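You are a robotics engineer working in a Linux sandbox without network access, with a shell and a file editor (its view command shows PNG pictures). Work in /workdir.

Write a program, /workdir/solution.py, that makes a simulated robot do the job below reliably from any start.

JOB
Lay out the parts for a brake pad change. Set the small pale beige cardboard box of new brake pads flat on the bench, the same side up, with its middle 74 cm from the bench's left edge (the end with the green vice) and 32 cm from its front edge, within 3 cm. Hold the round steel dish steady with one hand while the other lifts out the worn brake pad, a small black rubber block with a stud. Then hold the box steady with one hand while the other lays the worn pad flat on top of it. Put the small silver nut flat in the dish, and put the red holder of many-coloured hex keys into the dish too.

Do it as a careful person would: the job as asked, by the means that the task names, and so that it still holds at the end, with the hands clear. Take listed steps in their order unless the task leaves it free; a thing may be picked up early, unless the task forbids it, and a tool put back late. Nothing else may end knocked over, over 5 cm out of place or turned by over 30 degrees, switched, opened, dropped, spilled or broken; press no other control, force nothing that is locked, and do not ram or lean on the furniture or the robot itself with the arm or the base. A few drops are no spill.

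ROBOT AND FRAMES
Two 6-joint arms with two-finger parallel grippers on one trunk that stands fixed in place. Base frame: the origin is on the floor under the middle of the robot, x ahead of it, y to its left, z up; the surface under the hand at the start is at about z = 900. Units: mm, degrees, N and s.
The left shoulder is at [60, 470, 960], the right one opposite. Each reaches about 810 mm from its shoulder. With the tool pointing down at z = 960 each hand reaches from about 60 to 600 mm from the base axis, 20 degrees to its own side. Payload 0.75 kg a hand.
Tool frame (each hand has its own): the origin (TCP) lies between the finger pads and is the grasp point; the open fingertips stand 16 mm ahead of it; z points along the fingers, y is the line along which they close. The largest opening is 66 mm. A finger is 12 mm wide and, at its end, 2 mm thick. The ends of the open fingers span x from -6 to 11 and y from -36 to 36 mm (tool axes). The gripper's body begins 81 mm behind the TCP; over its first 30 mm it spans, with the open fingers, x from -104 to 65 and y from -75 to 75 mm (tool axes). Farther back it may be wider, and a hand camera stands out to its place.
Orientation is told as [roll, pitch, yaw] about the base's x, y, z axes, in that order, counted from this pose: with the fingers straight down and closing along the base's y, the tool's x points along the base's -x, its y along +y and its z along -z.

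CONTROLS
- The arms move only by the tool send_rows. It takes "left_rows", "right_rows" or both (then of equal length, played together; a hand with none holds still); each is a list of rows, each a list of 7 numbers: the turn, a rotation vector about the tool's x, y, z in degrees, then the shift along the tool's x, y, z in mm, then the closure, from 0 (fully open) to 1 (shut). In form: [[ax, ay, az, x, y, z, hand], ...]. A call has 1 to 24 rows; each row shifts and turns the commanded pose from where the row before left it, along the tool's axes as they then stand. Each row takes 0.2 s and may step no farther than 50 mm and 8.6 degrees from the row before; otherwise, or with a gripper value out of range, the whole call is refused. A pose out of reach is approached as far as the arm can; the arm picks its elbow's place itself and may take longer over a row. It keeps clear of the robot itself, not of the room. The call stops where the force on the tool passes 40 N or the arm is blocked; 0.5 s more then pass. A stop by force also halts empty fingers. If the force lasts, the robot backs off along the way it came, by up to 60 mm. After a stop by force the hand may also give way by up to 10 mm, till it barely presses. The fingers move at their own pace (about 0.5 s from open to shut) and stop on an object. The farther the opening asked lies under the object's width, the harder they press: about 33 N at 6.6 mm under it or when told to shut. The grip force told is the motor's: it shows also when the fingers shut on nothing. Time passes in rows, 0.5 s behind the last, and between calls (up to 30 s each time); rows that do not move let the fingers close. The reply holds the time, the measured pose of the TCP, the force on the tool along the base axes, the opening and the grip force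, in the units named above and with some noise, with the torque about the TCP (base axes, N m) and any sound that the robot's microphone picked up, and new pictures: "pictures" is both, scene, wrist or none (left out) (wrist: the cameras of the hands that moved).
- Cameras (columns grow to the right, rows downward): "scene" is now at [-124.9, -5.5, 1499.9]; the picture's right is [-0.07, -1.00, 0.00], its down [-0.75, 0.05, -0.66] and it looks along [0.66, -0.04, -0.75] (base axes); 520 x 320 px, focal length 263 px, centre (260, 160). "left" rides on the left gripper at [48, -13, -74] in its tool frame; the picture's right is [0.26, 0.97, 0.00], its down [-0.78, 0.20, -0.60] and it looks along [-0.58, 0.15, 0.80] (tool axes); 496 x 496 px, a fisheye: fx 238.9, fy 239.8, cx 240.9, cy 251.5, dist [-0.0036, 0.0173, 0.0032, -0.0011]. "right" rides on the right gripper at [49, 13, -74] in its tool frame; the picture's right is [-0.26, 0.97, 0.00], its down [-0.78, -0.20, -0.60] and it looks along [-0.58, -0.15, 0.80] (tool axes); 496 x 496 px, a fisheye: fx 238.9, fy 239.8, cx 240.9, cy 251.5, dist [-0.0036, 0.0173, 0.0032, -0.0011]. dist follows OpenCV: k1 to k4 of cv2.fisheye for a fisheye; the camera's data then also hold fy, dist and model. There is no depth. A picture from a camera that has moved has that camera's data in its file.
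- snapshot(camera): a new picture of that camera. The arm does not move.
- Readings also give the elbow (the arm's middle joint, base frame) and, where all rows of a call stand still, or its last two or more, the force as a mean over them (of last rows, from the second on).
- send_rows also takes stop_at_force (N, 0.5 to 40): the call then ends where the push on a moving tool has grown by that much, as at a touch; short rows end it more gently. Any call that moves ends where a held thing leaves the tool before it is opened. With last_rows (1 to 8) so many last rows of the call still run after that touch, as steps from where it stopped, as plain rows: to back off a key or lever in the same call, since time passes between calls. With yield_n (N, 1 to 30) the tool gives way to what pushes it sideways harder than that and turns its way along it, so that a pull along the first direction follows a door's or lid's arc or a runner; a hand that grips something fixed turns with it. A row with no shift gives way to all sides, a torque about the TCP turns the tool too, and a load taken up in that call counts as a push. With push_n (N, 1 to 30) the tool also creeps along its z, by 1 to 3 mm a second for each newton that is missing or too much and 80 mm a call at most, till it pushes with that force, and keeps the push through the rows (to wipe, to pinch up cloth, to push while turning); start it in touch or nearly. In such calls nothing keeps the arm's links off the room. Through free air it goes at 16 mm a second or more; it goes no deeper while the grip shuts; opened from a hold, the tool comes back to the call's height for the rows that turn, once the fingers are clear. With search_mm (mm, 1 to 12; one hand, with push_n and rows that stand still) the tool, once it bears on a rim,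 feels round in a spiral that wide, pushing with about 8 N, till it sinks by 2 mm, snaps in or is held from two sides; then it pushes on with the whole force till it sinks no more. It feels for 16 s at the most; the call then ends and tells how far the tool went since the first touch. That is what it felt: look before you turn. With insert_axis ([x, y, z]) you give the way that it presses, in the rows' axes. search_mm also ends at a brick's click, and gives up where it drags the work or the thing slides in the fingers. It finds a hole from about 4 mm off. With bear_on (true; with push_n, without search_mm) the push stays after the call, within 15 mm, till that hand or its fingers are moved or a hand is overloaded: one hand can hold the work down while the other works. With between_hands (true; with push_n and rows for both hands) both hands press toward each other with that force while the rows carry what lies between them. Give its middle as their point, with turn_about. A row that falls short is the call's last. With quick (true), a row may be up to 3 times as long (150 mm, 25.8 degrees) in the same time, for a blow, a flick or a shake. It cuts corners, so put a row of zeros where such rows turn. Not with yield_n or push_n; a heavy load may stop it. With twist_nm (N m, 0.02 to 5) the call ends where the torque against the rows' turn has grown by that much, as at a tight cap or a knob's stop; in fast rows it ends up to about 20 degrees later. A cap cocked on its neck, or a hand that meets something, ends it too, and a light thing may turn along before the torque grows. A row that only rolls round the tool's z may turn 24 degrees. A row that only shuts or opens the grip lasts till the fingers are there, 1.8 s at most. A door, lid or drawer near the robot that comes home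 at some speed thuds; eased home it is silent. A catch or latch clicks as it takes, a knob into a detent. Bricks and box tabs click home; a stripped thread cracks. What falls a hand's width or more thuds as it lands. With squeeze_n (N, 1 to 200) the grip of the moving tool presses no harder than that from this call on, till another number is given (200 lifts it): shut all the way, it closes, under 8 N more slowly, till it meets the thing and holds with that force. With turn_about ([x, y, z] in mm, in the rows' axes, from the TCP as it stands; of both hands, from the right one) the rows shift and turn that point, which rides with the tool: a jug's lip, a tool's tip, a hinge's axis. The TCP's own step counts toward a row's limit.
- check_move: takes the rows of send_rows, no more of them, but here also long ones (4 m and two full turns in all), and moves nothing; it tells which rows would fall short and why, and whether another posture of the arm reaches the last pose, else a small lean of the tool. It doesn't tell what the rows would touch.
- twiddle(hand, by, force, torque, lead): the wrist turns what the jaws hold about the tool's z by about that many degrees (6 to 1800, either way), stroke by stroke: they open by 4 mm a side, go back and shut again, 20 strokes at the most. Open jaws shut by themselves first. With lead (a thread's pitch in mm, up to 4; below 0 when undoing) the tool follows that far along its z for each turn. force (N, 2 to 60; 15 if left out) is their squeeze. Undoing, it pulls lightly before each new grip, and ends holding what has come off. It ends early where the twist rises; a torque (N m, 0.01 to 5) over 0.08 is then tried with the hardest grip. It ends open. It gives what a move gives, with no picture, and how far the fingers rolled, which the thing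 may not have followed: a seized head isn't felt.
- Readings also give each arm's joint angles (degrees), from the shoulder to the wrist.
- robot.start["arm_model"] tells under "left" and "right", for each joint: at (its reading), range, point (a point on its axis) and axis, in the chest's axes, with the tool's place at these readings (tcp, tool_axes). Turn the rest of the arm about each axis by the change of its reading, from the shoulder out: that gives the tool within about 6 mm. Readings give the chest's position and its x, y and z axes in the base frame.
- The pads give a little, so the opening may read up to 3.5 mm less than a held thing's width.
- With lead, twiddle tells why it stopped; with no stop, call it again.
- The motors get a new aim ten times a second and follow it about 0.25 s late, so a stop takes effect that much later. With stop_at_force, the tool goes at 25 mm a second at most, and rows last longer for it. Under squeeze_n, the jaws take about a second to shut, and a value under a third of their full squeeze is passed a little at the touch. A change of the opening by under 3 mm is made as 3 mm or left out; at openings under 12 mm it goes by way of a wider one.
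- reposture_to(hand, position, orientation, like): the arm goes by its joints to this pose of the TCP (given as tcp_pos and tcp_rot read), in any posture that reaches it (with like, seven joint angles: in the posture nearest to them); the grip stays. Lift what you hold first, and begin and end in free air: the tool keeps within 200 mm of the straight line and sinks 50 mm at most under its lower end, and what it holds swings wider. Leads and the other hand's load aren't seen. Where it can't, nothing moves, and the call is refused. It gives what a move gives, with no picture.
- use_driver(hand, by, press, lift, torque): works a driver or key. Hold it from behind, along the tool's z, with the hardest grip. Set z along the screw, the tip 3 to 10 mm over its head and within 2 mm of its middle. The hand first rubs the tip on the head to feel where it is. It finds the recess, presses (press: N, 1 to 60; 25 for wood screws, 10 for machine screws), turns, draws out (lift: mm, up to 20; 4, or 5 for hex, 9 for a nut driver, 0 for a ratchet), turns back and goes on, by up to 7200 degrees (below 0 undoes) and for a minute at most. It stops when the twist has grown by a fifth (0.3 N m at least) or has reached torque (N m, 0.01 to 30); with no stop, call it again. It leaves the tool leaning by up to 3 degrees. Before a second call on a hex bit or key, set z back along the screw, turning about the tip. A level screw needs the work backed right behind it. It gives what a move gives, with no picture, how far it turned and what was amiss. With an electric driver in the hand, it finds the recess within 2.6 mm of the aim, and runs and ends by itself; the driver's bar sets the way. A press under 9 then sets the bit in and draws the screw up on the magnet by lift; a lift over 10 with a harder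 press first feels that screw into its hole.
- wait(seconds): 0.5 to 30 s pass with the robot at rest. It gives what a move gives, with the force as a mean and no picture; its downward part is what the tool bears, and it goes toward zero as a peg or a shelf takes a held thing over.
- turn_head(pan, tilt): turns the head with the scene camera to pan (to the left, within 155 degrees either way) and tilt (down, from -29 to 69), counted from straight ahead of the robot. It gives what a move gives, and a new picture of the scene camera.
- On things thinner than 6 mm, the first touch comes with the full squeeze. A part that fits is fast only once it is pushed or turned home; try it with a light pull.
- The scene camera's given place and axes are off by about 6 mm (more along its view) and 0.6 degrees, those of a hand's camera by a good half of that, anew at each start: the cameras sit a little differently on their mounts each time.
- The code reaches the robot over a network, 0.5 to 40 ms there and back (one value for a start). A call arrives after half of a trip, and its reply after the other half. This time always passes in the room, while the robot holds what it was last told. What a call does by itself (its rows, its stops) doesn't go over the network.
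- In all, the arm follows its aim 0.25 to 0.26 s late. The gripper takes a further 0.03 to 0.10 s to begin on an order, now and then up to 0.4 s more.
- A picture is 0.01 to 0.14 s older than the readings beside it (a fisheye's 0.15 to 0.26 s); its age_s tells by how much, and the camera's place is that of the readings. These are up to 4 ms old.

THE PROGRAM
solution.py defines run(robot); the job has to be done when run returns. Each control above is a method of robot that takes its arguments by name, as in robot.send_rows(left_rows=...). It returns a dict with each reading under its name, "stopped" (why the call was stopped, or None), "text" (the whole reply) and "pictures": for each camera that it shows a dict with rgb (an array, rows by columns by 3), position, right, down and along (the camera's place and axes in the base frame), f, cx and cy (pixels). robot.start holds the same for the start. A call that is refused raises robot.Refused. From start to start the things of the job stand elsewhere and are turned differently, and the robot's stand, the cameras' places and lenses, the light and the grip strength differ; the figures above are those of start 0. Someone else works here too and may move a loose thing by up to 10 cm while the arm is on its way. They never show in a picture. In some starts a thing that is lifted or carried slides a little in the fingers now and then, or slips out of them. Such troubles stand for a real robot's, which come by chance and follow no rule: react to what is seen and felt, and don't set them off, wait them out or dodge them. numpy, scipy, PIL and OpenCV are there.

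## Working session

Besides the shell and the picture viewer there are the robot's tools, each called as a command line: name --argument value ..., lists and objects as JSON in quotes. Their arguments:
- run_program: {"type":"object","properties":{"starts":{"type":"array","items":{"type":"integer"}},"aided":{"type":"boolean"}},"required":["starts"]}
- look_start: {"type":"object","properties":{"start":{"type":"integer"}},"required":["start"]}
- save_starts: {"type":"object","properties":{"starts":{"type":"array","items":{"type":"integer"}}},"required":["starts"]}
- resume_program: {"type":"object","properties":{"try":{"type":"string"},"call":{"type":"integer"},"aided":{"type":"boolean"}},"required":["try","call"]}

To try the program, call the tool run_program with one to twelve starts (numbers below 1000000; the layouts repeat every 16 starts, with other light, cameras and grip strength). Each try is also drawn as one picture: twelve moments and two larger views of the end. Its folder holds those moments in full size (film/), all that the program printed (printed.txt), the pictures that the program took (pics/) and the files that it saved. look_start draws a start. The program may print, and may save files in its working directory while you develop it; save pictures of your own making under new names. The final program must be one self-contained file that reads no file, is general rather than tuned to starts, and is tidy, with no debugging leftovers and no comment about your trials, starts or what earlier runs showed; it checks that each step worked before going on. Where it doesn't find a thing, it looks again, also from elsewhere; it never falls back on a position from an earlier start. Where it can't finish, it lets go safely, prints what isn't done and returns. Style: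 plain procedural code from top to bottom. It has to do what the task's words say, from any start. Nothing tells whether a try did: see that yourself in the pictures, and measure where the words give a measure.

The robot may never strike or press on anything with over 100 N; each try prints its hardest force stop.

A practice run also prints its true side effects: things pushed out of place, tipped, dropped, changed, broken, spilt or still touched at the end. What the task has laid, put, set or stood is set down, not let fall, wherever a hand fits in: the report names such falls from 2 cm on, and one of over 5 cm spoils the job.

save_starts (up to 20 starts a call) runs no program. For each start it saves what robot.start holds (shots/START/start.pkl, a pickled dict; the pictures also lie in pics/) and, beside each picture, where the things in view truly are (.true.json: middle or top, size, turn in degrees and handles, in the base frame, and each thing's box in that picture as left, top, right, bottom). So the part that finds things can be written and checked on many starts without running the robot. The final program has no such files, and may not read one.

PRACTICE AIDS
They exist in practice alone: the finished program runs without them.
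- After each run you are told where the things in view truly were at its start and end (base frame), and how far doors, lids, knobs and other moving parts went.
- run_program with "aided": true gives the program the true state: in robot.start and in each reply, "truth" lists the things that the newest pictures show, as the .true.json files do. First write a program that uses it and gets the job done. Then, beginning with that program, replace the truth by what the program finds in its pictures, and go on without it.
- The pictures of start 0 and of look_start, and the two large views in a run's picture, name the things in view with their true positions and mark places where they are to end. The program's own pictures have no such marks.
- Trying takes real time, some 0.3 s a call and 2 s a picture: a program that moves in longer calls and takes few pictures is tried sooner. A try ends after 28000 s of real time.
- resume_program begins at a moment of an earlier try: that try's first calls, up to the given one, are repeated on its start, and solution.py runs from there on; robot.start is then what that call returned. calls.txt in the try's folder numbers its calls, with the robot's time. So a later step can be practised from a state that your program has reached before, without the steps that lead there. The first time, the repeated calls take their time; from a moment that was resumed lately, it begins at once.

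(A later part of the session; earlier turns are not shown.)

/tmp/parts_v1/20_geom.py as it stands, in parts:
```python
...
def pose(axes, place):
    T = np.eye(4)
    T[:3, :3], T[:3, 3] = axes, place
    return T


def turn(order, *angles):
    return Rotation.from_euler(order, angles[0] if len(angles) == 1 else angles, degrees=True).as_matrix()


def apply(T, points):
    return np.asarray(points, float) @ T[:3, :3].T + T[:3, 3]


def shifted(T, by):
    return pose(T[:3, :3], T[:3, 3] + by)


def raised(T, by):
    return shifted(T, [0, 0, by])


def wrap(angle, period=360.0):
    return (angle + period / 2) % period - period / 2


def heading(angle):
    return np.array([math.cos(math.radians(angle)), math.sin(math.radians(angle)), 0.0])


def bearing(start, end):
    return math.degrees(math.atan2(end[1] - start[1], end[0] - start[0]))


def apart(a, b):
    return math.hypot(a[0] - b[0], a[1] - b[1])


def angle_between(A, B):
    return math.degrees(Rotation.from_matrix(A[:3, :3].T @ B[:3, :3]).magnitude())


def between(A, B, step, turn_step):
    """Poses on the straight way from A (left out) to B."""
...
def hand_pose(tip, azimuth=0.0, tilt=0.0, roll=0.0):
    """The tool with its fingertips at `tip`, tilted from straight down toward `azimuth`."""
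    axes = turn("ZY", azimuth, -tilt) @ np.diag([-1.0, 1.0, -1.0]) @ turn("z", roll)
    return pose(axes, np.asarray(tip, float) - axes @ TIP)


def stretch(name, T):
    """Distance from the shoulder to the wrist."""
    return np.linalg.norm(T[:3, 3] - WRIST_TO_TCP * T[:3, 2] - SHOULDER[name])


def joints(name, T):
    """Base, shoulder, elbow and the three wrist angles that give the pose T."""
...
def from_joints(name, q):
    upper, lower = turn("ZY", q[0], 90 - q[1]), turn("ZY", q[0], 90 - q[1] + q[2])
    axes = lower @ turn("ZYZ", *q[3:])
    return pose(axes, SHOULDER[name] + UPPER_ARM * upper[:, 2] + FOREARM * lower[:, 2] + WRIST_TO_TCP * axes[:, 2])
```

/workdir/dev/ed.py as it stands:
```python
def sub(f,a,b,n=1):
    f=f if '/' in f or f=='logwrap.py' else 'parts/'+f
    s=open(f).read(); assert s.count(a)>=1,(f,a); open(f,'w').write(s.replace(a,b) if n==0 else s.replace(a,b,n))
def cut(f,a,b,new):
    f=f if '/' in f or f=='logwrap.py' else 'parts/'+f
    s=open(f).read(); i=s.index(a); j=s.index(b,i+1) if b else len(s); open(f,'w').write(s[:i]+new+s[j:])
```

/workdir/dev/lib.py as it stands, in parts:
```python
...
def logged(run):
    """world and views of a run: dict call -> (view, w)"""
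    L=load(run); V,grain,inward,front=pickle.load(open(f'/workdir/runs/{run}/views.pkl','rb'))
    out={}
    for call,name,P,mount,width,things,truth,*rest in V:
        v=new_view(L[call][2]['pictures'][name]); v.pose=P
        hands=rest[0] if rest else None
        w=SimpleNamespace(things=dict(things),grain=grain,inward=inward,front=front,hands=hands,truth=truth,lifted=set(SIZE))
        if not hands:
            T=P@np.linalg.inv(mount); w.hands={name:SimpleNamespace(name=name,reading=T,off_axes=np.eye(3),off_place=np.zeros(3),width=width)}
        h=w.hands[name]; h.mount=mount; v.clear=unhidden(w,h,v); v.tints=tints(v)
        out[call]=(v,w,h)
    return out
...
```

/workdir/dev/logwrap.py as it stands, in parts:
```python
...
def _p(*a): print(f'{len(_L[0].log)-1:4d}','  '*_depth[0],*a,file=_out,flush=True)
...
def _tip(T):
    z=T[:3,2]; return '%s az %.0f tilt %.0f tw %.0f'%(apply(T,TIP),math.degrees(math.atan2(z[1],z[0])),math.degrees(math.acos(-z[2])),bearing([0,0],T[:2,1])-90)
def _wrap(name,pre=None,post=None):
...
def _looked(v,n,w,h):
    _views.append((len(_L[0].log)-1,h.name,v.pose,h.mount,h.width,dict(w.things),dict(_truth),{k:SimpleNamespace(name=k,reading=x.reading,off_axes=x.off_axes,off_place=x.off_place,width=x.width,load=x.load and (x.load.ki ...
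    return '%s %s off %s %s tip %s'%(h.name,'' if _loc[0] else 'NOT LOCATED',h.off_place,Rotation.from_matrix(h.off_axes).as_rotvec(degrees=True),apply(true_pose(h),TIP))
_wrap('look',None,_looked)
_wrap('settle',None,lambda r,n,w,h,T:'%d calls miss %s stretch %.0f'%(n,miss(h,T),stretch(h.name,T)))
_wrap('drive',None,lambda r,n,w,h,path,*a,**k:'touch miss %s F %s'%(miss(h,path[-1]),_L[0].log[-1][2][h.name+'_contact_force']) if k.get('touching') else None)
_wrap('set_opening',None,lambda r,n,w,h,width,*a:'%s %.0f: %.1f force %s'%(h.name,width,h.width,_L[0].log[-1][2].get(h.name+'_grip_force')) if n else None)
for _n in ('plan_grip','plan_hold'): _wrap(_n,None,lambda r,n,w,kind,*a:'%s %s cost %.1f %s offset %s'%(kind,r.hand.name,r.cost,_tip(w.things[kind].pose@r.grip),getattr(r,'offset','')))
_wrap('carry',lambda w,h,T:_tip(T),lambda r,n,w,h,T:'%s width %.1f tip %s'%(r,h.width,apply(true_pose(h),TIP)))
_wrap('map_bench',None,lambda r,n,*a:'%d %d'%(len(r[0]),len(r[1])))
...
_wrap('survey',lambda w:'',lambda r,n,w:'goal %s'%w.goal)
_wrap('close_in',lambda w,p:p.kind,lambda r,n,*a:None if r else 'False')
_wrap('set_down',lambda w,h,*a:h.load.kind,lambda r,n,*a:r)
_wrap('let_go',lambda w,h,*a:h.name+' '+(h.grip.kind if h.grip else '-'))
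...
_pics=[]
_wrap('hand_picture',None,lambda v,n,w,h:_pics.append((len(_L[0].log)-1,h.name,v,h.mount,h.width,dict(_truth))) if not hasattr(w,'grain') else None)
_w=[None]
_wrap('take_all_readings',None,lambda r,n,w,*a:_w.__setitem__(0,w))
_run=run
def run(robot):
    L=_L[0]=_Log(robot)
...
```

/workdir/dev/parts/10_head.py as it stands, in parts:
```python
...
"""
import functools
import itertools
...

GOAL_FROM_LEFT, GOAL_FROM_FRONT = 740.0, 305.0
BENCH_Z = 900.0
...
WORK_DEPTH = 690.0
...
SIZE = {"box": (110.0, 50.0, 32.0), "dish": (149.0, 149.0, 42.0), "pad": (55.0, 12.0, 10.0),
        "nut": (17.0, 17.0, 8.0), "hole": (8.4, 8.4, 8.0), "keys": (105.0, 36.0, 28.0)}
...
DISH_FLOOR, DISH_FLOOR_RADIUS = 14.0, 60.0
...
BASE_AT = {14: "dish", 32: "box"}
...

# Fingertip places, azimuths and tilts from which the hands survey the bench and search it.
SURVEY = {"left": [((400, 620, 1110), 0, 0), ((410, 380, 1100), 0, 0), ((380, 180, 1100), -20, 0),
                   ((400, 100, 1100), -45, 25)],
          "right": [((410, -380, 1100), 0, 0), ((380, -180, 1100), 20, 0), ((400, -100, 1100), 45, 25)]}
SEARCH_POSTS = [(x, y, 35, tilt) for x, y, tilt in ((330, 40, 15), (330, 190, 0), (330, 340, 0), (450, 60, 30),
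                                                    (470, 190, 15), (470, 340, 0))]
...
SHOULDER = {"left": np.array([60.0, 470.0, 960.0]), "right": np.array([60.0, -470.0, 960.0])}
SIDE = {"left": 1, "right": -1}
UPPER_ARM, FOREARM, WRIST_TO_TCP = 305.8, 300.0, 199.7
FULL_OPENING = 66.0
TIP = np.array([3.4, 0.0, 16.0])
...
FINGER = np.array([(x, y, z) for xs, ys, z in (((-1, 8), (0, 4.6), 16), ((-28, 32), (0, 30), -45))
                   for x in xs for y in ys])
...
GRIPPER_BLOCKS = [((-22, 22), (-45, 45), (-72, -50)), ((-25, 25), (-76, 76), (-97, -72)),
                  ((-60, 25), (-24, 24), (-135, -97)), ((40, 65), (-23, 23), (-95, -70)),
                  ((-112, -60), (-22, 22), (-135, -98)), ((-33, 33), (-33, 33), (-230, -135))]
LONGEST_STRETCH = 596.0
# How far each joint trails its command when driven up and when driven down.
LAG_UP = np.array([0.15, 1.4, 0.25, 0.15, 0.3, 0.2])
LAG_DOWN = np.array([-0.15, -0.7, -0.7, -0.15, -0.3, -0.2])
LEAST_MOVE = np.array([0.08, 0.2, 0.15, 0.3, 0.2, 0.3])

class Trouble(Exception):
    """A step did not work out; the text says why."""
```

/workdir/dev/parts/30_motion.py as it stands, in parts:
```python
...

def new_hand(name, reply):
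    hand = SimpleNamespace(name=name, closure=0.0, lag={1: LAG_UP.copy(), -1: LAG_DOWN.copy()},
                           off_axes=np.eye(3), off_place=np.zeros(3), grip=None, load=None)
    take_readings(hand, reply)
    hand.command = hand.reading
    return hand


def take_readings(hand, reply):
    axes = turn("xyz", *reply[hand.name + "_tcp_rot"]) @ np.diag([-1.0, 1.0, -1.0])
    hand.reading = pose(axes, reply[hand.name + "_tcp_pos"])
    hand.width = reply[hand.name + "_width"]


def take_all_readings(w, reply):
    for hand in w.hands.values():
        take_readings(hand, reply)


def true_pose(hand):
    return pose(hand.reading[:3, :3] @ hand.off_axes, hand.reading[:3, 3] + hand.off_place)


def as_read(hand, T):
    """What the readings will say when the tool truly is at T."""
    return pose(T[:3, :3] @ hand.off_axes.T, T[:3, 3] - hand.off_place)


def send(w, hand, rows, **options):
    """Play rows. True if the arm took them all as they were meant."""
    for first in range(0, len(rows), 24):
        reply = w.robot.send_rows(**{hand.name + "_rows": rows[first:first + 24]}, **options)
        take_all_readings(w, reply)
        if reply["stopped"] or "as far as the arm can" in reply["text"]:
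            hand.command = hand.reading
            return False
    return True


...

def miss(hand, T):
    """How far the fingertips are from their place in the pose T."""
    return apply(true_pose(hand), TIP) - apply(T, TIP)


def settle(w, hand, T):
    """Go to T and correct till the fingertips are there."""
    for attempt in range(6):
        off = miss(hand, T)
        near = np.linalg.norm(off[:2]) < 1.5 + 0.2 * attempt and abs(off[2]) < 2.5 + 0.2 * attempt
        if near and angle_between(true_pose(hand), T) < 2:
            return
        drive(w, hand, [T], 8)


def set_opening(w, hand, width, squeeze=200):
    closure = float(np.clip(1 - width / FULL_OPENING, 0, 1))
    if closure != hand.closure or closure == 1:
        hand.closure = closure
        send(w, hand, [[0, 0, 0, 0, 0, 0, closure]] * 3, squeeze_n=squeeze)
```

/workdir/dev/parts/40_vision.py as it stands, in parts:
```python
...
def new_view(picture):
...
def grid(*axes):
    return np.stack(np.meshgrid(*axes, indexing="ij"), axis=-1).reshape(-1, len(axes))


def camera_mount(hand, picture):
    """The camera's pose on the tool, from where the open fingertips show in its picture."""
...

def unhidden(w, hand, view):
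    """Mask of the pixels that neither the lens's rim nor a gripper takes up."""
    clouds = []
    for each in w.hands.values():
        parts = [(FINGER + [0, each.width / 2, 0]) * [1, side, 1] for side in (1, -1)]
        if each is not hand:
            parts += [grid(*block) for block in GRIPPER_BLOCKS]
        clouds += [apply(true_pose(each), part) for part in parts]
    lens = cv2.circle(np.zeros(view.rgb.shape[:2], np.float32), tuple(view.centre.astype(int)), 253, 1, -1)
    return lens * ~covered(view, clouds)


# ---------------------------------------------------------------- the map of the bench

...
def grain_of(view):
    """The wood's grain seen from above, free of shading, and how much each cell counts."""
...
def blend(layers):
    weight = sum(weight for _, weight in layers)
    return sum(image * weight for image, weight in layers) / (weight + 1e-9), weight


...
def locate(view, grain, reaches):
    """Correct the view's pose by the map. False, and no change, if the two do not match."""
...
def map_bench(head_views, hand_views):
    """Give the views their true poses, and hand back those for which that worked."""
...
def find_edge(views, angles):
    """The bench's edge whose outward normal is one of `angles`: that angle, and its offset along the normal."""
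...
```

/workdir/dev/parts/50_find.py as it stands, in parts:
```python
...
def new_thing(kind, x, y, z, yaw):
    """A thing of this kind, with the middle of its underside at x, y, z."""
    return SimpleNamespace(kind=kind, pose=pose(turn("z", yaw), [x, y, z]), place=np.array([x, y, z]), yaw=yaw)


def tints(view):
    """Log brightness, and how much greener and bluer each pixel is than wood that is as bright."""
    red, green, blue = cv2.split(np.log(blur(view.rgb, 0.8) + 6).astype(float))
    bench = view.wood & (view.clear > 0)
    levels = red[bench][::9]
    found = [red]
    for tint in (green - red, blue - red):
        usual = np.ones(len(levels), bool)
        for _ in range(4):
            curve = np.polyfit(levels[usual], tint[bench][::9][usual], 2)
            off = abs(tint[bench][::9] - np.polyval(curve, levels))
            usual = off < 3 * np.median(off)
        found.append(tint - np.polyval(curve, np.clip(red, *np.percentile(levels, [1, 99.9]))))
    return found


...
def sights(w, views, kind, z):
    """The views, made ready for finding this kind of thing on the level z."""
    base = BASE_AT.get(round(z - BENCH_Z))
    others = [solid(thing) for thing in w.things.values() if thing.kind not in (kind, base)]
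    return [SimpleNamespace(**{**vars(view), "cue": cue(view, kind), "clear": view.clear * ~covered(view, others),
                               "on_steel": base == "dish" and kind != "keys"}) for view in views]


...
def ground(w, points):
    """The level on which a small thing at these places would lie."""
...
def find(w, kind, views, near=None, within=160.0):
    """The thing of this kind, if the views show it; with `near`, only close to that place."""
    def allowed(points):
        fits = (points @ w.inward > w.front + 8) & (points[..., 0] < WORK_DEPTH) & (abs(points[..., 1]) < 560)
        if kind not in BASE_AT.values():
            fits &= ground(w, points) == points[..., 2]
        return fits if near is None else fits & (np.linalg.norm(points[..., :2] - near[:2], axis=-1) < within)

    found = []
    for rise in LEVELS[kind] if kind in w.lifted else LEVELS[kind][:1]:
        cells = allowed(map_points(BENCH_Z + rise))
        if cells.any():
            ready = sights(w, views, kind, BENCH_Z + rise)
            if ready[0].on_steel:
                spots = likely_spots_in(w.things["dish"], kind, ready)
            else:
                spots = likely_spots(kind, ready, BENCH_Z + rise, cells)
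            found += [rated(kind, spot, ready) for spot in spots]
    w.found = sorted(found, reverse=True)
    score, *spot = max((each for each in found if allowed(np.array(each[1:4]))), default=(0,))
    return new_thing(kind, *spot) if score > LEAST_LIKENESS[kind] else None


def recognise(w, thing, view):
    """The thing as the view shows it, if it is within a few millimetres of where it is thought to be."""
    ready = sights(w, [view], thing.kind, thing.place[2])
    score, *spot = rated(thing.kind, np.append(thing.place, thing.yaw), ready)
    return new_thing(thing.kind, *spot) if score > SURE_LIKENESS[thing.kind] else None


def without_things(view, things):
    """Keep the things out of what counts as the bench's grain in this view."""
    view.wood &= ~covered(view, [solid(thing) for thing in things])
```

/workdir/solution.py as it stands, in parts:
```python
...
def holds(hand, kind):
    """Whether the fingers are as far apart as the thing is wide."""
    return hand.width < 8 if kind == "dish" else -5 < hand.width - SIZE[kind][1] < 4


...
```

```bash
cd /workdir/dev; cp -r parts parts_v12; python3 - <<'E'
from ed import *
# ---- head
cut('10_head.py','LEAST_LIKENESS','# Fingertip places','''LEAST_LIKENESS = {"box": 0.55, "dish": 0.55, "pad": 0.7, "nut": 0.5, "keys": 0.45}
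SURE_LIKENESS = {"box": 0.65, "dish": 0.55, "pad": 0.75, "nut": 0.55, "keys": 0.6}

# How each is taken: the fingertips' height above its underside, the squeeze (N), and the openings,
# the tilts of the hand and the distances from its middle that will do.
GRIP = {"box": (11.0, 20, (66,), range(15, 50, 5), (0, 10, 20)),
        "pad": (0.5, 200, (30, 22), range(2, 45, 3), (17, -22)),
        "nut": (0.3, 200, (36, 28), range(0, 45, 10), (0,)),
        "keys": (9.0, 200, (58,), range(0, 40, 5), (0, 8))}

RELEASE_GAP, CARRY_HEIGHT, CARRY_GAP, TRAVEL_Z = 16.0, 18.0, 15.0, 1005.0

''')
cut('10_head.py','# How far each joint trails','LEAST_MOVE','''# How far each joint trails its command when driven up (1) and down (-1), and the shoulder's share per 100 mm of reach.
LAG = {1: np.array([0.2, 1.5, 0.3, 0.1, 0.1, 0.1]), -1: np.array([-0.2, -0.5, -0.5, -0.1, -0.4, -0.1])}
LAG_BY_REACH = {1: 0.48, -1: 0.14}
''')
sub('10_head.py','''    """A step did not work out; the text says why."""
''','''    """A step did not work out; the text says why."""


class Slip(Trouble):
    """The load has left the fingers."""
''')
# ---- motion
cut('30_motion.py','def new_hand','def take_all','''def new_hand(name, reply):
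    """`grip` is the plan by which the hand holds something, and `load` the same if it has lifted it."""
    hand = SimpleNamespace(name=name, closure=0.0, lag=dict(LAG), off_axes=np.eye(3), off_place=np.zeros(3),
                           grip=None, load=None)
    take_readings(hand, reply)
    hand.command = hand.reading
    return hand


def take_readings(hand, reply):
    axes = turn("xyz", *reply[hand.name + "_tcp_rot"]) @ np.diag([-1.0, 1.0, -1.0])
    hand.reading = pose(axes, reply[hand.name + "_tcp_pos"])
    hand.width, hand.elbow = reply[hand.name + "_width"], np.array(reply[hand.name + "_elbow"])


''')
cut('30_motion.py','def send(','def miss(','''def holds(hand):
    """Whether the fingers are as far apart as the gripped thing is wide."""
    kind = hand.grip.kind
    return 1.5 < hand.width < 8 if kind == "dish" else -5 < hand.width - SIZE[kind][1] < 4


def send(w, hand, rows, **options):
    """Play rows. True if the arm took them all as they were meant."""
    for first in range(0, len(rows), 24):
        reply = w.robot.send_rows(**{hand.name + "_rows": rows[first:first + 24]}, **options)
        take_all_readings(w, reply)
        stopped = reply["stopped"] or "as far as the arm can" in reply["text"]
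        if stopped:
            hand.command = hand.reading
        for each in w.hands.values():
            if each.load and ("left the tool" in (reply["stopped"] or "") or not holds(each)):
                raise Slip(f"the {each.load.kind} slipped out of the {each.name} hand")
        if stopped:
            return False
    return True


def sag(q, way):
    """The part of the joints' lag that comes with the arm's reach."""
    reach = UPPER_ARM * math.cos(math.radians(q[1])) + FOREARM * math.cos(math.radians(q[1] - q[2]))
    return np.array([0, LAG_BY_REACH[way] * (reach - 450) / 100, 0, 0, 0, 0])


def drive(w, hand, path, step=25.0, touching=False):
    """Move through the poses of `path`, leading each joint by its lag.

    In free air the lags are learnt anew from where the arm came to rest.
    """
    q = turned_at = joints(hand.name, hand.reading)
    lag = wrap(joints(hand.name, hand.command) - q)
    sense = np.zeros(6)
    commands, last = [hand.command], hand.reading
    for goal in path:
        for last in between(last, as_read(hand, goal), step, max(1.5, step / 5)):
            ahead = joints(hand.name, last)
            moves = abs(wrap(ahead - turned_at)) > LEAST_MOVE
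            sense = np.where(moves, np.sign(wrap(ahead - turned_at)), sense)
            turned_at = np.where(moves, ahead, turned_at)
            for way in LAG:
                lag = np.where(sense == way, hand.lag[way] + sag(ahead, way), lag)
            if len(commands) == 1:
                commands += between(commands[-1], from_joints(hand.name, q + lag), 45, 8)
            commands += between(commands[-1], from_joints(hand.name, ahead + lag), 45, 8)
    rows = []
    for A, B in zip(commands, commands[1:] + commands[-1:]):
        move = np.linalg.inv(A) @ B
        spin = Rotation.from_matrix(move[:3, :3]).as_rotvec(degrees=True)
        rows.append([float(v) for v in (*spin, *move[:3, 3], hand.closure)])
    hand.command = commands[-1]
    done = send(w, hand, rows + rows[-1:] * 2)
    if done and not touching:
        now = joints(hand.name, hand.reading)
        for way, old in hand.lag.items():
            lag = np.clip(wrap(joints(hand.name, hand.command) - now) - sag(now, way), LAG[-1] - 0.9, LAG[1] + 0.9)
            stuck = abs(wrap(now - q)) < 0.15
            learnt = np.where(stuck, old + way * np.clip(way * (lag - old), 0, 0.4), 0.4 * old + 0.6 * lag)
            hand.lag[way] = np.where(sense == way, learnt, old)
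    return done


''')
cut('30_motion.py','def settle(','def set_opening','''def settle(w, hand, T, slack=0.0):
    """Go to T and correct till the fingertips are there. False if something holds them off."""
    for attempt in range(6):
        off, allowed = miss(hand, T), 1.5 + slack + 0.2 * attempt
        if math.hypot(*off[:2]) < allowed and abs(off[2]) < allowed + 1 and angle_between(true_pose(hand), T) < 2 + slack:
            return True
        if not drive(w, hand, [T], 8):
            break
    if np.linalg.norm(miss(hand, T)) < 6 + slack:
        return True
    hand.lag = dict(LAG)
    return False


''')
# ---- vision
cut('40_vision.py','def unhidden','    lens = ','''def unhidden(w, hand, view):
    """Mask of the pixels that are taken up neither by the lens's rim nor by the robot or its load."""
    clouds = []
    for each in w.hands.values():
        T = true_pose(each)
        clouds += [apply(T, (FINGER + [0, each.width / 2, 0]) * [1, side, 1]) for side in (1, -1)]
        if each.load:
            clouds.append(apply(T, each.load.body))
        if each is not hand:
            clouds += [apply(T, grid(*block)) for block in GRIPPER_BLOCKS]
            arm, girth = [apply(T, [0, 0, -WRIST_TO_TCP]), each.elbow, SHOULDER[each.name]], grid(*[(-38, 38)] * 3)
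            clouds += [np.concatenate([start + girth, end + girth]) for start, end in zip(arm, arm[1:])]
''')
E
cat > parts/60_plan.py <<'E'


# ---------------------------------------------------------------- choosing how to take hold

def lattice(*ranges, spacing=14):
    return grid(*[np.linspace(low, high, math.ceil((high - low) / spacing) + 1) for low, high in ranges])


def gripper_points(opening):
    finger = np.concatenate([FINGER[:4] + part * (FINGER[4:] - FINGER[:4]) for part in np.linspace(0, 1, 10)])
    finger = finger + [0, opening / 2, 0]
    return np.concatenate([finger, finger * [1, -1, 1], *[lattice(*block) for block in GRIPPER_BLOCKS]])


def thing_points(kind):
    length, width, height = SIZE[kind]
    return lattice((-length / 2, length / 2), (-width / 2, width / 2), (0, height), spacing=8)


def distance_to(thing, points):
    """How far the points are from the thing; of the dish, only the wall counts."""
    local = apply(np.linalg.inv(thing.pose), points)
    size = np.array(SIZE[thing.kind])
    if thing.kind == "dish":
        foot, wall = np.array([DISH_FLOOR_RADIUS + 1, DISH_FLOOR]), np.array([12.5, 27.0])
        off = np.stack([np.hypot(local[..., 0], local[..., 1]), local[..., 2]], axis=-1) - foot
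        return np.linalg.norm(off - np.clip(off @ wall / (wall @ wall), -0.5, 1)[..., None] * wall, axis=-1) - 1.5
    beyond = abs(local - [0, 0, size[2] / 2]) - size / 2
    return np.linalg.norm(np.maximum(beyond, 0), axis=-1) + np.minimum(beyond.max(axis=-1), 0)


def clearance(w, points, ignored=()):
    gaps = [distance_to(thing, points).min(axis=-1) for kind, thing in w.things.items() if kind not in ignored]
    return np.min([np.full(points.shape[:-2], 100.0), *gaps], axis=0)


def crowding(gap, wanted):
    return max(0.0, wanted - gap)**2 / wanted + 50 * (gap < 0.15 * wanted)


def room_taken(T, opening):
    """The room that a gripper needs to come down to the pose T."""
    return cKDTree(np.concatenate([apply(raised(T, lift), gripper_points(opening)) for lift in (0, 25, 50)]))


def busy_room(w, hand):
    """The room that the other hand takes up while it holds something, or None."""
    for other in w.hands.values():
        if other is not hand and other.grip:
            return cKDTree(apply(true_pose(other), gripper_points(other.width)))
    return None


def awkwardness(w, hand, T, points, ignored, other):
    """What speaks against this pose: a long reach, a joint near its limit, a thing or the `other` gripper close by."""
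    far = stretch(hand.name, T)
    if far > LONGEST_STRETCH:
        return math.inf
    _, _, _, roll, bend, twist = joints(hand.name, T)
    if not (25 < bend < 120 and abs(roll) < 100 and abs(twist) < 155):
        return math.inf
    body, points = points[:, 2] < -20, apply(T, points)
    cost = max(0.0, far - 560)**2 / 100 + (abs(twist) / 90)**2 + crowding(clearance(w, points, ignored), 14)
    cost += crowding(points[body, 2].min() - BENCH_Z, 18) + crowding(WORK_DEPTH + 30 - points[:, 0].max(), 30)
    return cost + (crowding(other.query(points, distance_upper_bound=45)[0].min(), 45) if other else 0)


def grip_pose(kind, place, azimuth, tilt, offset):
    """The tool around a thing that lies along `azimuth`, `offset` short of its middle."""
    height = GRIP[kind][0] + 4.5 * math.sin(math.radians(tilt))
    return hand_pose(place - offset * heading(azimuth) + [0, 0, height], azimuth, tilt)


def new_plan(hand, thing, T, opening, squeeze, cost, **more):
    """A way to grip: `grip` is the tool's pose on the thing, and `body` the thing in the tool's frame."""
    grip = np.linalg.inv(thing.pose) @ T
    return SimpleNamespace(hand=hand, kind=thing.kind, grip=grip, opening=opening, squeeze=squeeze, cost=cost,
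                           body=apply(np.linalg.inv(grip), thing_points(thing.kind)), helper=None, **more)


def targets(w, kind):
    """Where the thing may be set down: its place, the way it lies there, and what speaks against that."""
    if kind == "box":
        return [(w.goal, azimuth, abs(wrap(azimuth - 90, 180)) / 10) for azimuth in range(0, 360, 5)]
    if kind == "pad":
        box = w.things["box"]
        right = heading(wrap(box.yaw + 90, 180) - 90)
        return [(box.place + shift * right + [0, 0, SIZE["box"][2]], azimuth,
                 (wrap(azimuth - box.yaw, 180) / 18)**2 + abs(shift - 15) / 5)
                for shift in (15, 20, 25) for azimuth in range(20, 140, 5)]
    floor = w.things["dish"].place + [0, 0, DISH_FLOOR]
    if kind == "nut":
        across = bearing(SHOULDER["right"], floor) + 90
        return [(floor + 41 * heading(side), azimuth, abs(wrap(side - across, 180)) / 15)
                for side in range(0, 360, 30) for azimuth in range(0, 360, 20)]
    body = thing_points(kind)
    gaps = {azimuth: clearance(w, apply(pose(turn("z", azimuth), floor), body), [kind, "dish"])
            for azimuth in range(0, 360, 5)}
    return [(floor, azimuth, crowding(gap, 14)) for azimuth, gap in gaps.items()]


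def plan_set_down(w, plan, places):
    """The least cost, and the tool's pose, for setting down on one of the `places` a thing that is held so."""
    points, other = gripper_points(min(SIZE[plan.kind][1] + RELEASE_GAP, plan.opening)), busy_room(w, plan.hand)
    best, best_pose = math.inf, None
    for lean in range(0, 28, 4) if plan.kind == "pad" else (0,):
        for place, azimuth, cost in sorted(places, key=lambda each: each[2]):
            if cost + lean < best:
                T = grip_pose(plan.kind, place, azimuth, plan.tilt + lean, plan.offset)
                T = raised(T, place[2] - apply(T, plan.body)[:, 2].min())
                ignored = [plan.kind, "box"] if place[2] > BENCH_Z + DISH_FLOOR else [plan.kind]
                cost += lean + awkwardness(w, plan.hand, T, points, ignored, other)
                if cost < best:
                    best, best_pose = cost, T
    return best, best_pose


def plan_grip(w, kind):
    """The best way to take the thing, with a view to setting it down and, for the pad, to steadying the dish."""
    thing, (_, squeeze, openings, tilts, offsets) = w.things[kind], GRIP[kind]
    azimuths = range(0, 360, 15) if kind == "nut" else (thing.yaw, thing.yaw + 180)
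    ignored = [kind, "box"] if thing.place[2] > BENCH_Z + DISH_FLOOR else [kind]
    plans = []
    for name, opening, tilt, offset in itertools.product(["right"] if kind == "pad" else SIDE, openings, tilts, offsets):
        if offset < 0 and tilt > 30:
            continue  # The finger would lean on the pad's stud.
        hand, points = w.hands[name], gripper_points(opening)
        poses = [grip_pose(kind, thing.place, azimuth, tilt, offset) for azimuth in azimuths]
        costs = [awkwardness(w, hand, T, points, ignored, None) for T in poses]
        cost = min(costs) + abs(offset) / 6 + abs(tilt - 20) / 15 + (openings[0] - opening) / 1.5
        plans.append(new_plan(hand, thing, poses[np.argmin(costs)], opening, squeeze, cost, tilt=tilt, offset=offset))
    best, places = math.inf, targets(w, kind)
    for plan in sorted(plans, key=lambda plan: plan.cost):
        if plan.cost < best:
            plan.cost += plan_set_down(w, plan, places)[0]
        if plan.cost < best and kind == "pad" and thing.place[2] == BENCH_Z + DISH_FLOOR:
            plan.helper = plan_hold(w, "dish", thing.pose @ plan.grip)
            plan.cost += plan.helper.cost
        best = min(best, plan.cost)
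    return min(plans, key=lambda plan: plan.cost)


def plan_hold(w, kind, work):
    """The best way for the left hand to steady the dish or the box while the right one is at the pose `work`."""
    thing, hand = w.things[kind], w.hands["left"]
    if kind == "dish":
        opening, squeeze = 34.0, 8
        poses = [hand_pose(thing.place + 69 * heading(side) + [0, 0, 31], side + 180, 22, roll)
                 for side in range(30, 240, 10) for roll in (90, -90)]
    else:
        opening, squeeze = FULL_OPENING, 12
        along = wrap(thing.yaw + 90, 180) - 90
        poses = [grip_pose(kind, thing.place, along, tilt, 40) for tilt in range(25, 50, 4)]
    points, other = gripper_points(opening), room_taken(work, 30)
    costs = [awkwardness(w, hand, T, points, [kind], other) for T in poses]
    return new_plan(hand, thing, poses[np.argmin(costs)], opening, squeeze, min(costs))


def waiting_pose(w, hand):
    """Where the right hand can keep the pad, out of the dish, while the left goes over to the box."""
    plan, dish, other = hand.load, w.things["dish"], busy_room(w, hand)
    points = np.concatenate([gripper_points(hand.width), plan.body])
    poses = [(grip_pose("pad", dish.place + far * heading(side) + [0, 0, CARRY_HEIGHT], azimuth, plan.tilt, plan.offset),
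              abs(side + 50) / 30 + far / 20)
             for side in range(-150, -39, 15) for far in (120, 140, 160) for azimuth in (50, 70, 90)]
    return min(poses, key=lambda each: each[1] + awkwardness(w, hand, each[0], points, (), other))[0]


# ---------------------------------------------------------------- ways across the bench

def within_reach(hand, T):
    """The pose, drawn toward the shoulder if it is too far."""
    wrist = T[:3, 3] - WRIST_TO_TCP * T[:3, 2] - SHOULDER[hand.name]
    most = math.sqrt((LONGEST_STRETCH + 1)**2 - wrist[2]**2)
    return shifted(T, wrist * [1, 1, 0] * min(0.0, most / math.hypot(*wrist[:2]) - 1))


def way_across(hand, A, B, bulge=0.0):
    """Poses from A to B that turn the hand the way its wrist allows; `bulge` bends the way sideways."""
    def twist(T):
        ahead = bearing(SHOULDER[hand.name], T[:3, 3])
        return ahead + wrap(bearing([0, 0], T[:2, 1]) - 90 - ahead)

    spin = twist(B) - twist(A)
    lean = Rotation.from_matrix(A[:3, :3].T @ turn("z", -spin) @ B[:3, :3]).as_rotvec()
    start, end = apply(A, TIP), apply(B, TIP)
    aside = bulge * heading(bearing(start, end) + 90)
    count = math.ceil(max((np.linalg.norm(end - start) + abs(bulge)) / 12, abs(spin) / 5, 1))
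    way = []
    for part in np.linspace(0, 1, count + 1):
        axes = turn("z", spin * part) @ A[:3, :3] @ Rotation.from_rotvec(lean * part).as_matrix()
        way.append(pose(axes, start + (end - start) * part + aside * math.sin(math.pi * part) - axes @ TIP))
    return way


def low_legs(w, hand, goal, spare):
    """A way for the load to above `goal` in level legs: low ones, and a higher one where something is in the way."""
    start, body = true_pose(hand), hand.load.body
    points, lifts = np.concatenate([gripper_points(hand.width), body]), np.arange(0, 72, 4)
    choices = []
    for bulge in (0,) if hand.load.kind == "pad" else (0, 60, -60):
        way = [raised(T, BENCH_Z + CARRY_HEIGHT - apply(T, body)[:, 2].min())
               for T in way_across(hand, start, goal, bulge)]
        needs = []
        for T in way:
            tight = clearance(w, apply(T, points) + np.outer(lifts, [0, 0, 1])[:, None]) < CARRY_GAP
            needs.append(max([ground(w, apply(T, body).mean(axis=0)) - BENCH_Z, *lifts[tight] + 4]))
        high = np.flatnonzero(np.convolve(needs, [1, 1, 1])[1:-1])
        first, last = (high[0], high[-1]) if len(high) else (0, 0)
        legs = [[within_reach(hand, raised(T, lift + spare)) for T in leg] for leg, lift in
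                ((way[:first + 1], 0), (way[first:last + 1], max(needs)), (way[last:], 0)) if len(leg) > 1]
        astray = any(stretch(hand.name, T) > LONGEST_STRETCH or apply(T, TIP) @ w.inward < w.front + 60
                     or apply(T, points)[:, 0].max() > WORK_DEPTH for T in way[2:-2])
        choices.append((len(way) + (last - first) * max(needs) / 15 + 1000 * (astray and bulge != 0), legs))
    return min(choices, key=lambda each: each[0])[1]
E
cat > parts/70_steps.py <<'E'


# ---------------------------------------------------------------- looking

def hand_picture(w, hand):
    take_all_readings(w, w.robot.wait(seconds=0.5))
    view = new_view(w.robot.snapshot(camera=hand.name)["pictures"][hand.name])
    view.pose = true_pose(hand) @ hand.mount
    view.clear = unhidden(w, hand, view)
    view.tints = tints(view)
    return view


def learn_offset(hand, reading, view):
    tool = view.pose @ np.linalg.inv(hand.mount)
    hand.off_axes, hand.off_place = reading[:3, :3].T @ tool[:3, :3], tool[:3, 3] - reading[:3, 3]
    hand.fixed_at = reading


def look(w, hand):
    """A picture of the hand's camera. It also sets right where the hand is thought to be."""
    view = hand_picture(w, hand)
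    without_things(view, w.things.values())
    fresh = (np.linalg.norm(hand.reading[:3, 3] - hand.fixed_at[:3, 3]) < 70
             and angle_between(hand.reading, hand.fixed_at) < 15)
    if locate(view, w.grain, (9,) if fresh else (36, 12, 6)):
        learn_offset(hand, hand.reading, view)
    return view


def survey(w):
    """Map the bench, measure its edges, and find the things."""
    for hand in w.hands.values():
        park(w, hand, 550)
    head_views = [new_view(w.robot.turn_head(pan=pan, tilt=50)["pictures"]["scene"]) for pan in (-5, 25)]
    hand_views, last = [], {}
    for hand in w.hands.values():
        for tip, azimuth, tilt in SURVEY[hand.name]:
            travel(w, hand, hand_pose(tip, azimuth, tilt))
            hand_views.append(hand_picture(w, hand))
            last[hand.name] = (hand.reading, hand_views[-1])
        park(w, hand)
    head_views, hand_views = map_bench(head_views, hand_views)
    for name, (reading, view) in last.items():
        learn_offset(w.hands[name], reading, view)

    outward, front = find_edge(hand_views, 180 + np.arange(-8, 8.1, 0.25))
    leftward, left = find_edge(hand_views, [outward - 90])
    w.inward, w.front = -heading(outward), -front
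    w.goal = w.inward * (w.front + GOAL_FROM_FRONT) + heading(leftward) * (left - GOAL_FROM_LEFT) + [0, 0, BENCH_Z]

    for kind in KINDS:
        thing = find(w, kind, hand_views)
        if thing:
            w.things[kind] = thing
    for view in head_views + hand_views:
        without_things(view, w.things.values())
    w.grain = blend([grain_of(view) for view in head_views + hand_views])


def search(w, kind):
    """Look for the thing from one place after another, the nearest to where it last was first."""
    last = w.things.pop(kind, None)
    near = last.place if last else w.goal
    posts = [(hand, hand_pose((x, SIDE[hand.name] * y, 1040), -SIDE[hand.name] * azimuth, tilt))
             for hand in w.hands.values() if not hand.grip for x, y, azimuth, tilt in SEARCH_POSTS]
    for hand, T in sorted(posts, key=lambda post: apart(near, apply(post[1], [0, 0, 150]))):
        thing = find(w, kind, [look_from(w, hand, T)])
        if thing:
            w.things[kind] = thing
            return
    raise Trouble(f"the {kind} is nowhere to be seen")


def look_from(w, hand, T):
    make_room(w, hand)
    travel(w, hand, T)
    set_opening(w, hand, FULL_OPENING)
    return look(w, hand)


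def relocate(w, hand, kind):
    """See where the thing has come to lie: first from where the hand is, then from elsewhere."""
    set_opening(w, hand, FULL_OPENING)
    if not update(w, kind, look(w, hand)):
        search(w, kind)


def update(w, kind, view):
    """Note where the view shows the thing, and move along what lies in or on it. False if it does not show it."""
    old = w.things[kind]
    new = recognise(w, old, view) or find(w, kind, [view], old.place)
    if new:
        w.things[kind] = new_thing(kind, *new.place, old.yaw + wrap(new.yaw - old.yaw, 180))
        for each in list(w.things.values()):
            if base_of(each.place) == kind:
                w.things[each.kind] = new_thing(each.kind, *each.place[:2] + (new.place - old.place)[:2],
                                                each.place[2], each.yaw)
    return new is not None


# ---------------------------------------------------------------- handling

def travel(w, hand, T):
    """Take the empty hand to T, above all the things."""
    ends = [raised(end, max(0.0, TRAVEL_Z - apply(end, TIP)[2])) for end in (true_pose(hand), T)]
    way = [within_reach(hand, each) for each in way_across(hand, *ends)[::3] + [ends[1], T]]
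    for _ in range(3):
        if drive(w, hand, way, 40):
            return
        nearest = min(range(len(way)), key=lambda k: np.linalg.norm(miss(hand, way[k])))
        way = way[nearest:]
    raise Trouble(f"the {hand.name} arm is held up")


def park(w, hand, aside=430):
    travel(w, hand, hand_pose((300, SIDE[hand.name] * aside, 1090)))


def make_room(w, hand):
    """Park the other hand, unless it has something to hold."""
    for other in w.hands.values():
        if other is not hand and not other.grip and abs(other.reading[1, 3]) < 400:
            park(w, other)


def rise(w, hand):
    top = min(55, TRAVEL_Z - apply(true_pose(hand), TIP)[2])
    if top > 0:
        drive(w, hand, [within_reach(hand, raised(true_pose(hand), lift)) for lift in (top / 4, top / 2, top)], 10)


def close_in(w, plan):
    """Bring the open fingers around the thing, looking at each stage. False if it is not where it was."""
    hand, kind = plan.hand, plan.kind
    make_room(w, hand)
    planned = w.things[kind]
    T = planned.pose @ plan.grip
    over = planned.place[2] + SIZE[kind][2] - apply(T, TIP)[2]
    travel(w, hand, within_reach(hand, raised(T, over + 50)))
    set_opening(w, hand, plan.opening)
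    for lift in (over + 14, 3):
        if not update(w, kind, look(w, hand)):
            rise(w, hand)
            relocate(w, hand, kind)
            return False
        thing = w.things[kind]
        if np.linalg.norm(thing.place - planned.place) > 12 or abs(thing.yaw - planned.yaw) > 8:
            return False
        T = thing.pose @ plan.grip
        if not settle(w, hand, within_reach(hand, raised(T, lift))):
            return False
    return drive(w, hand, [raised(T, -2.5 if kind in ("pad", "nut") else 0)], 4, touching=True)


def grasp(w, plan):
    """Grip the thing as planned. False, with the hand open and drawn up, if that did not work."""
    hand = plan.hand
    if plan.cost > 160:
        raise Trouble(f"no hand can get at the {plan.kind}")
    if not close_in(w, plan):
        rise(w, hand)
        return False
    hand.grip = plan
    set_opening(w, hand, 0, plan.squeeze)
    if not holds(hand):
        let_go(w, hand)
    return hand.grip is not None


def let_go(w, hand):
    """Open the fingers, no wider than there is room for, and draw the hand up."""
    plan, load = hand.grip, hand.load
    hand.grip = hand.load = None
    if load:
        T = true_pose(hand) @ np.linalg.inv(load.grip)
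        w.things[load.kind] = new_thing(load.kind, *T[:2, 3], ground(w, T[:3, 3]), bearing([0, 0], T[:2, 0]))
    if plan:
        set_opening(w, hand, min(plan.opening, SIZE[plan.kind][1] + RELEASE_GAP) if load else plan.opening)
        rise(w, hand)


def pick_up(w, kind):
    """Grip the thing in order to lift it, and hand back the hand that has it."""
    for _ in range(6):
        plan = plan_grip(w, kind)
        if (not plan.helper or grasp(w, plan.helper)) and grasp(w, plan):
            hand, thing = plan.hand, w.things.pop(kind)
            plan.body = plan.body + true_pose(hand)[2, :3] * min(0.0, 3 - miss(hand, thing.pose @ plan.grip)[2])
            hand.load = plan
            w.lifted.add(kind)
            return hand
        if plan.helper:
            make_room(w, plan.helper.hand)
            let_go(w, plan.helper.hand)
    raise Trouble(f"the {kind} could not be gripped")


def carry(w, hand, T):
    """Carry the load to above the pose T; higher, if something holds it up."""
    for spare in (0, 12, 24):
        if all(settle(w, hand, leg[0], 2.5) and drive(w, hand, leg[1:], 14) and np.linalg.norm(miss(hand, leg[-1])) < 20
               for leg in low_legs(w, hand, T, spare)):
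            return
    raise Trouble(f"the {hand.name} arm is held up")


def set_down_pose(w, plan):
    _, T = plan_set_down(w, plan, targets(w, plan.kind))
    if T is None:
        raise Trouble(f"the place for the {plan.kind} is out of reach")
    return T


def set_down(w, hand):
    """Carry the load to its place and lower it till it stands."""
    base = BASE_FOR.get(hand.load.kind)
    for _ in range(3):
        T = set_down_pose(w, hand.load)
        carry(w, hand, T)
        view = look(w, hand)
        if base:
            planned = w.things[base].place
            update(w, base, view)
            T = shifted(T, w.things[base].place - planned)
            if apart(w.things[base].place, planned) > 12:
                continue
        above = within_reach(hand, raised(T, max(9, miss(hand, T)[2] - 8)))
        if settle(w, hand, above) and settle(w, hand, raised(T, 9)):
            drive(w, hand, [raised(T, -4)], 3, touching=True)
            return
    raise Trouble(f"the {hand.load.kind} cannot be lowered to its place")


def steady_box(w, hand):
    """Let the left hand go over from the dish to the box, while this hand keeps the pad out of the way."""
    carry(w, hand, waiting_pose(w, hand))
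    let_go(w, w.hands["left"])
    if not any(grasp(w, plan_hold(w, "box", set_down_pose(w, hand.load))) for _ in range(4)):
        raise Trouble("the box could not be held")


def free_hands(w):
    """Lower what is still being carried onto what is under it, and let go of everything."""
    for hand in sorted(w.hands.values(), key=lambda hand: not hand.load):
        if hand.load:
            body = apply(true_pose(hand), hand.load.body)
            with contextlib.suppress(Slip):
                drive(w, hand, [raised(true_pose(hand), ground(w, body.mean(axis=0)) - body[:, 2].min() - 3)], 4, True)
        let_go(w, hand)


# ---------------------------------------------------------------- the job

def lies_right(w, kind):
    """Whether the thing was last seen where it is to end."""
    base = BASE_FOR.get(kind)
    if kind not in w.things or base_of(w.things[kind].place) != base:
        return False
    place = w.things[kind].place
    if kind == "box":
        return apart(place, w.goal) < 12
    if kind == "pad":
        along, across, _ = abs(apply(np.linalg.inv(w.things["box"].pose), place))
        return along < 38 and across < 13
    off_middle = apart(place, w.things["dish"].place)
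    return 28 < off_middle < 56 if kind == "nut" else off_middle < 15


def move(w, kind):
    """Take the thing to its place, and see whether it lies there."""
    for each in KINDS:
        if each not in w.things and each in ("dish", "box", kind):
            search(w, each)
    hand = pick_up(w, kind)
    try:
        if kind == "pad":
            steady_box(w, hand)
        set_down(w, hand)
        laid = True
    except Slip as slip:
        print(slip)
        laid = kind != "pad"
    let_go(w, hand)
    free_hands(w)
    relocate(w, hand, kind)
    return laid and lies_right(w, kind)


def inspect(w):
    """Look everything over from above, and hand back what is not in its place any more."""
    middle = (w.things["dish"].place + w.things["box"].place) / 2
    view = look_from(w, w.hands["left"], hand_pose(middle + [-25, 25, 125], -45, 20))
    for kind in KINDS:
        update(w, kind, view)
    return [kind for kind in STEPS if not lies_right(w, kind)]


def run(robot):
    w = SimpleNamespace(robot=robot, hands={name: new_hand(name, robot.start) for name in SIDE}, things={},
                        lifted=set(), grain=None)
    for hand in w.hands.values():
        hand.mount = camera_mount(hand, robot.start["pictures"][hand.name])
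    undone = list(STEPS)
    for _ in range(16):
        try:
            if w.grain is None:
                survey(w)
            if move(w, undone[0]):
                undone = undone[1:] or inspect(w)
        except (Trouble, robot.Refused) as trouble:
            print(trouble)
            free_hands(w)
            w.things.pop(undone[0], None)
        if not undone:
            break
    with contextlib.suppress(Trouble):
        for hand in w.hands.values():
            park(w, hand)
    print("Not done: " + "; ".join(STEPS[kind] for kind in undone) if undone else "All parts are laid out.")
E
python3 - <<'E'
from ed import *
sub('10_head.py','import functools','import contextlib\nimport functools')
sub('10_head.py','GOAL_FROM_LEFT,','''STEPS = {"box": "setting the box in its place", "pad": "laying the worn pad on the box",
         "nut": "putting the nut in the dish", "keys": "putting the hex keys in the dish"}
KINDS = ("dish", "box", "keys", "pad", "nut")
BASE_FOR = {"pad": "box", "nut": "dish", "keys": "dish"}

GOAL_FROM_LEFT,''')
sub('50_find.py','    base = BASE_AT.get(round(z - BENCH_Z))\n','    base = base_of([0, 0, z])\n')
sub('50_find.py','def tints(view)','''def base_of(place):
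    """What a thing at this place lies in or on; None for the bench."""
    return BASE_AT.get(round(place[2] - BENCH_Z))


def tints(view)''')
sub('logwrap.py',"_wrap('settle',None,lambda r,n,w,h,T:'%d calls miss %s stretch %.0f'%(n,","_wrap('settle',None,lambda r,n,w,h,T,*a:'%s%d calls miss %s stretch %.0f'%('' if r else 'FAILED ',n,")
sub('logwrap.py',"for _n in ('plan_grip','plan_hold'): _wrap(_n,None,lambda r,n,w,kind,*a:'%s %s cost %.1f %s offset %s'%(kind,r.hand.name,r.cost,_tip(w.things[kind].pose@r.grip),getattr(r,'offset','')))",
 "_wrap('plan_grip',None,lambda *a:'')\n_wrap('low_legs',None,lambda r,n,w,h,*a:[(len(l),round(apply(l[0],h.load.body)[:,2].min()-900)) for l in r])\n_wrap('inspect',lambda w:'',lambda r,n,w:r)\n_wrap('free_hands',None,lambda r,n,w:n or None)")
sub('logwrap.py',"_wrap('close_in',lambda w,p:p.kind,","_wrap('close_in',lambda w,p:'%s %s cost %.1f %s offset %s open %s'%(p.kind,p.hand.name,p.cost,_tip(w.things[p.kind].pose@p.grip),getattr(p,'offset',''),p.opening),")
sub('logwrap.py',"load=x.load and (x.load.kind,x.load.grip))","elbow=x.elbow,load=x.load and SimpleNamespace(kind=x.load.kind,grip=x.load.grip,body=x.load.body))")
sub('logwrap.py',"if not hasattr(w,'grain') else None","if w.grain is None else None")
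sub('logwrap.py',"_wrap('set_down',lambda w,h,*a:h.load.kind,lambda r,n,*a:r)","_wrap('set_down',lambda w,h,*a:h.load.kind)")
sub('logwrap.py',"'%s width %.1f tip %s'%(r,h.width,","'width %.1f tip %s'%(h.width,")
sub('logwrap.py',"_run=run\n","_print=print\ndef print(*a): _p('PRINT',*a); _print(*a)\n_run=run\n")
sub('./lib.py',"off_place=np.zeros(3),width=width)}","off_place=np.zeros(3),width=width)}\n        for k,x in w.hands.items():\n            if not hasattr(x,'elbow'): x.elbow=np.array(L[call-1][2][k+'_elbow']); x.load=None")
E
sh build.sh
```

```text
1425 ../solution.py
```

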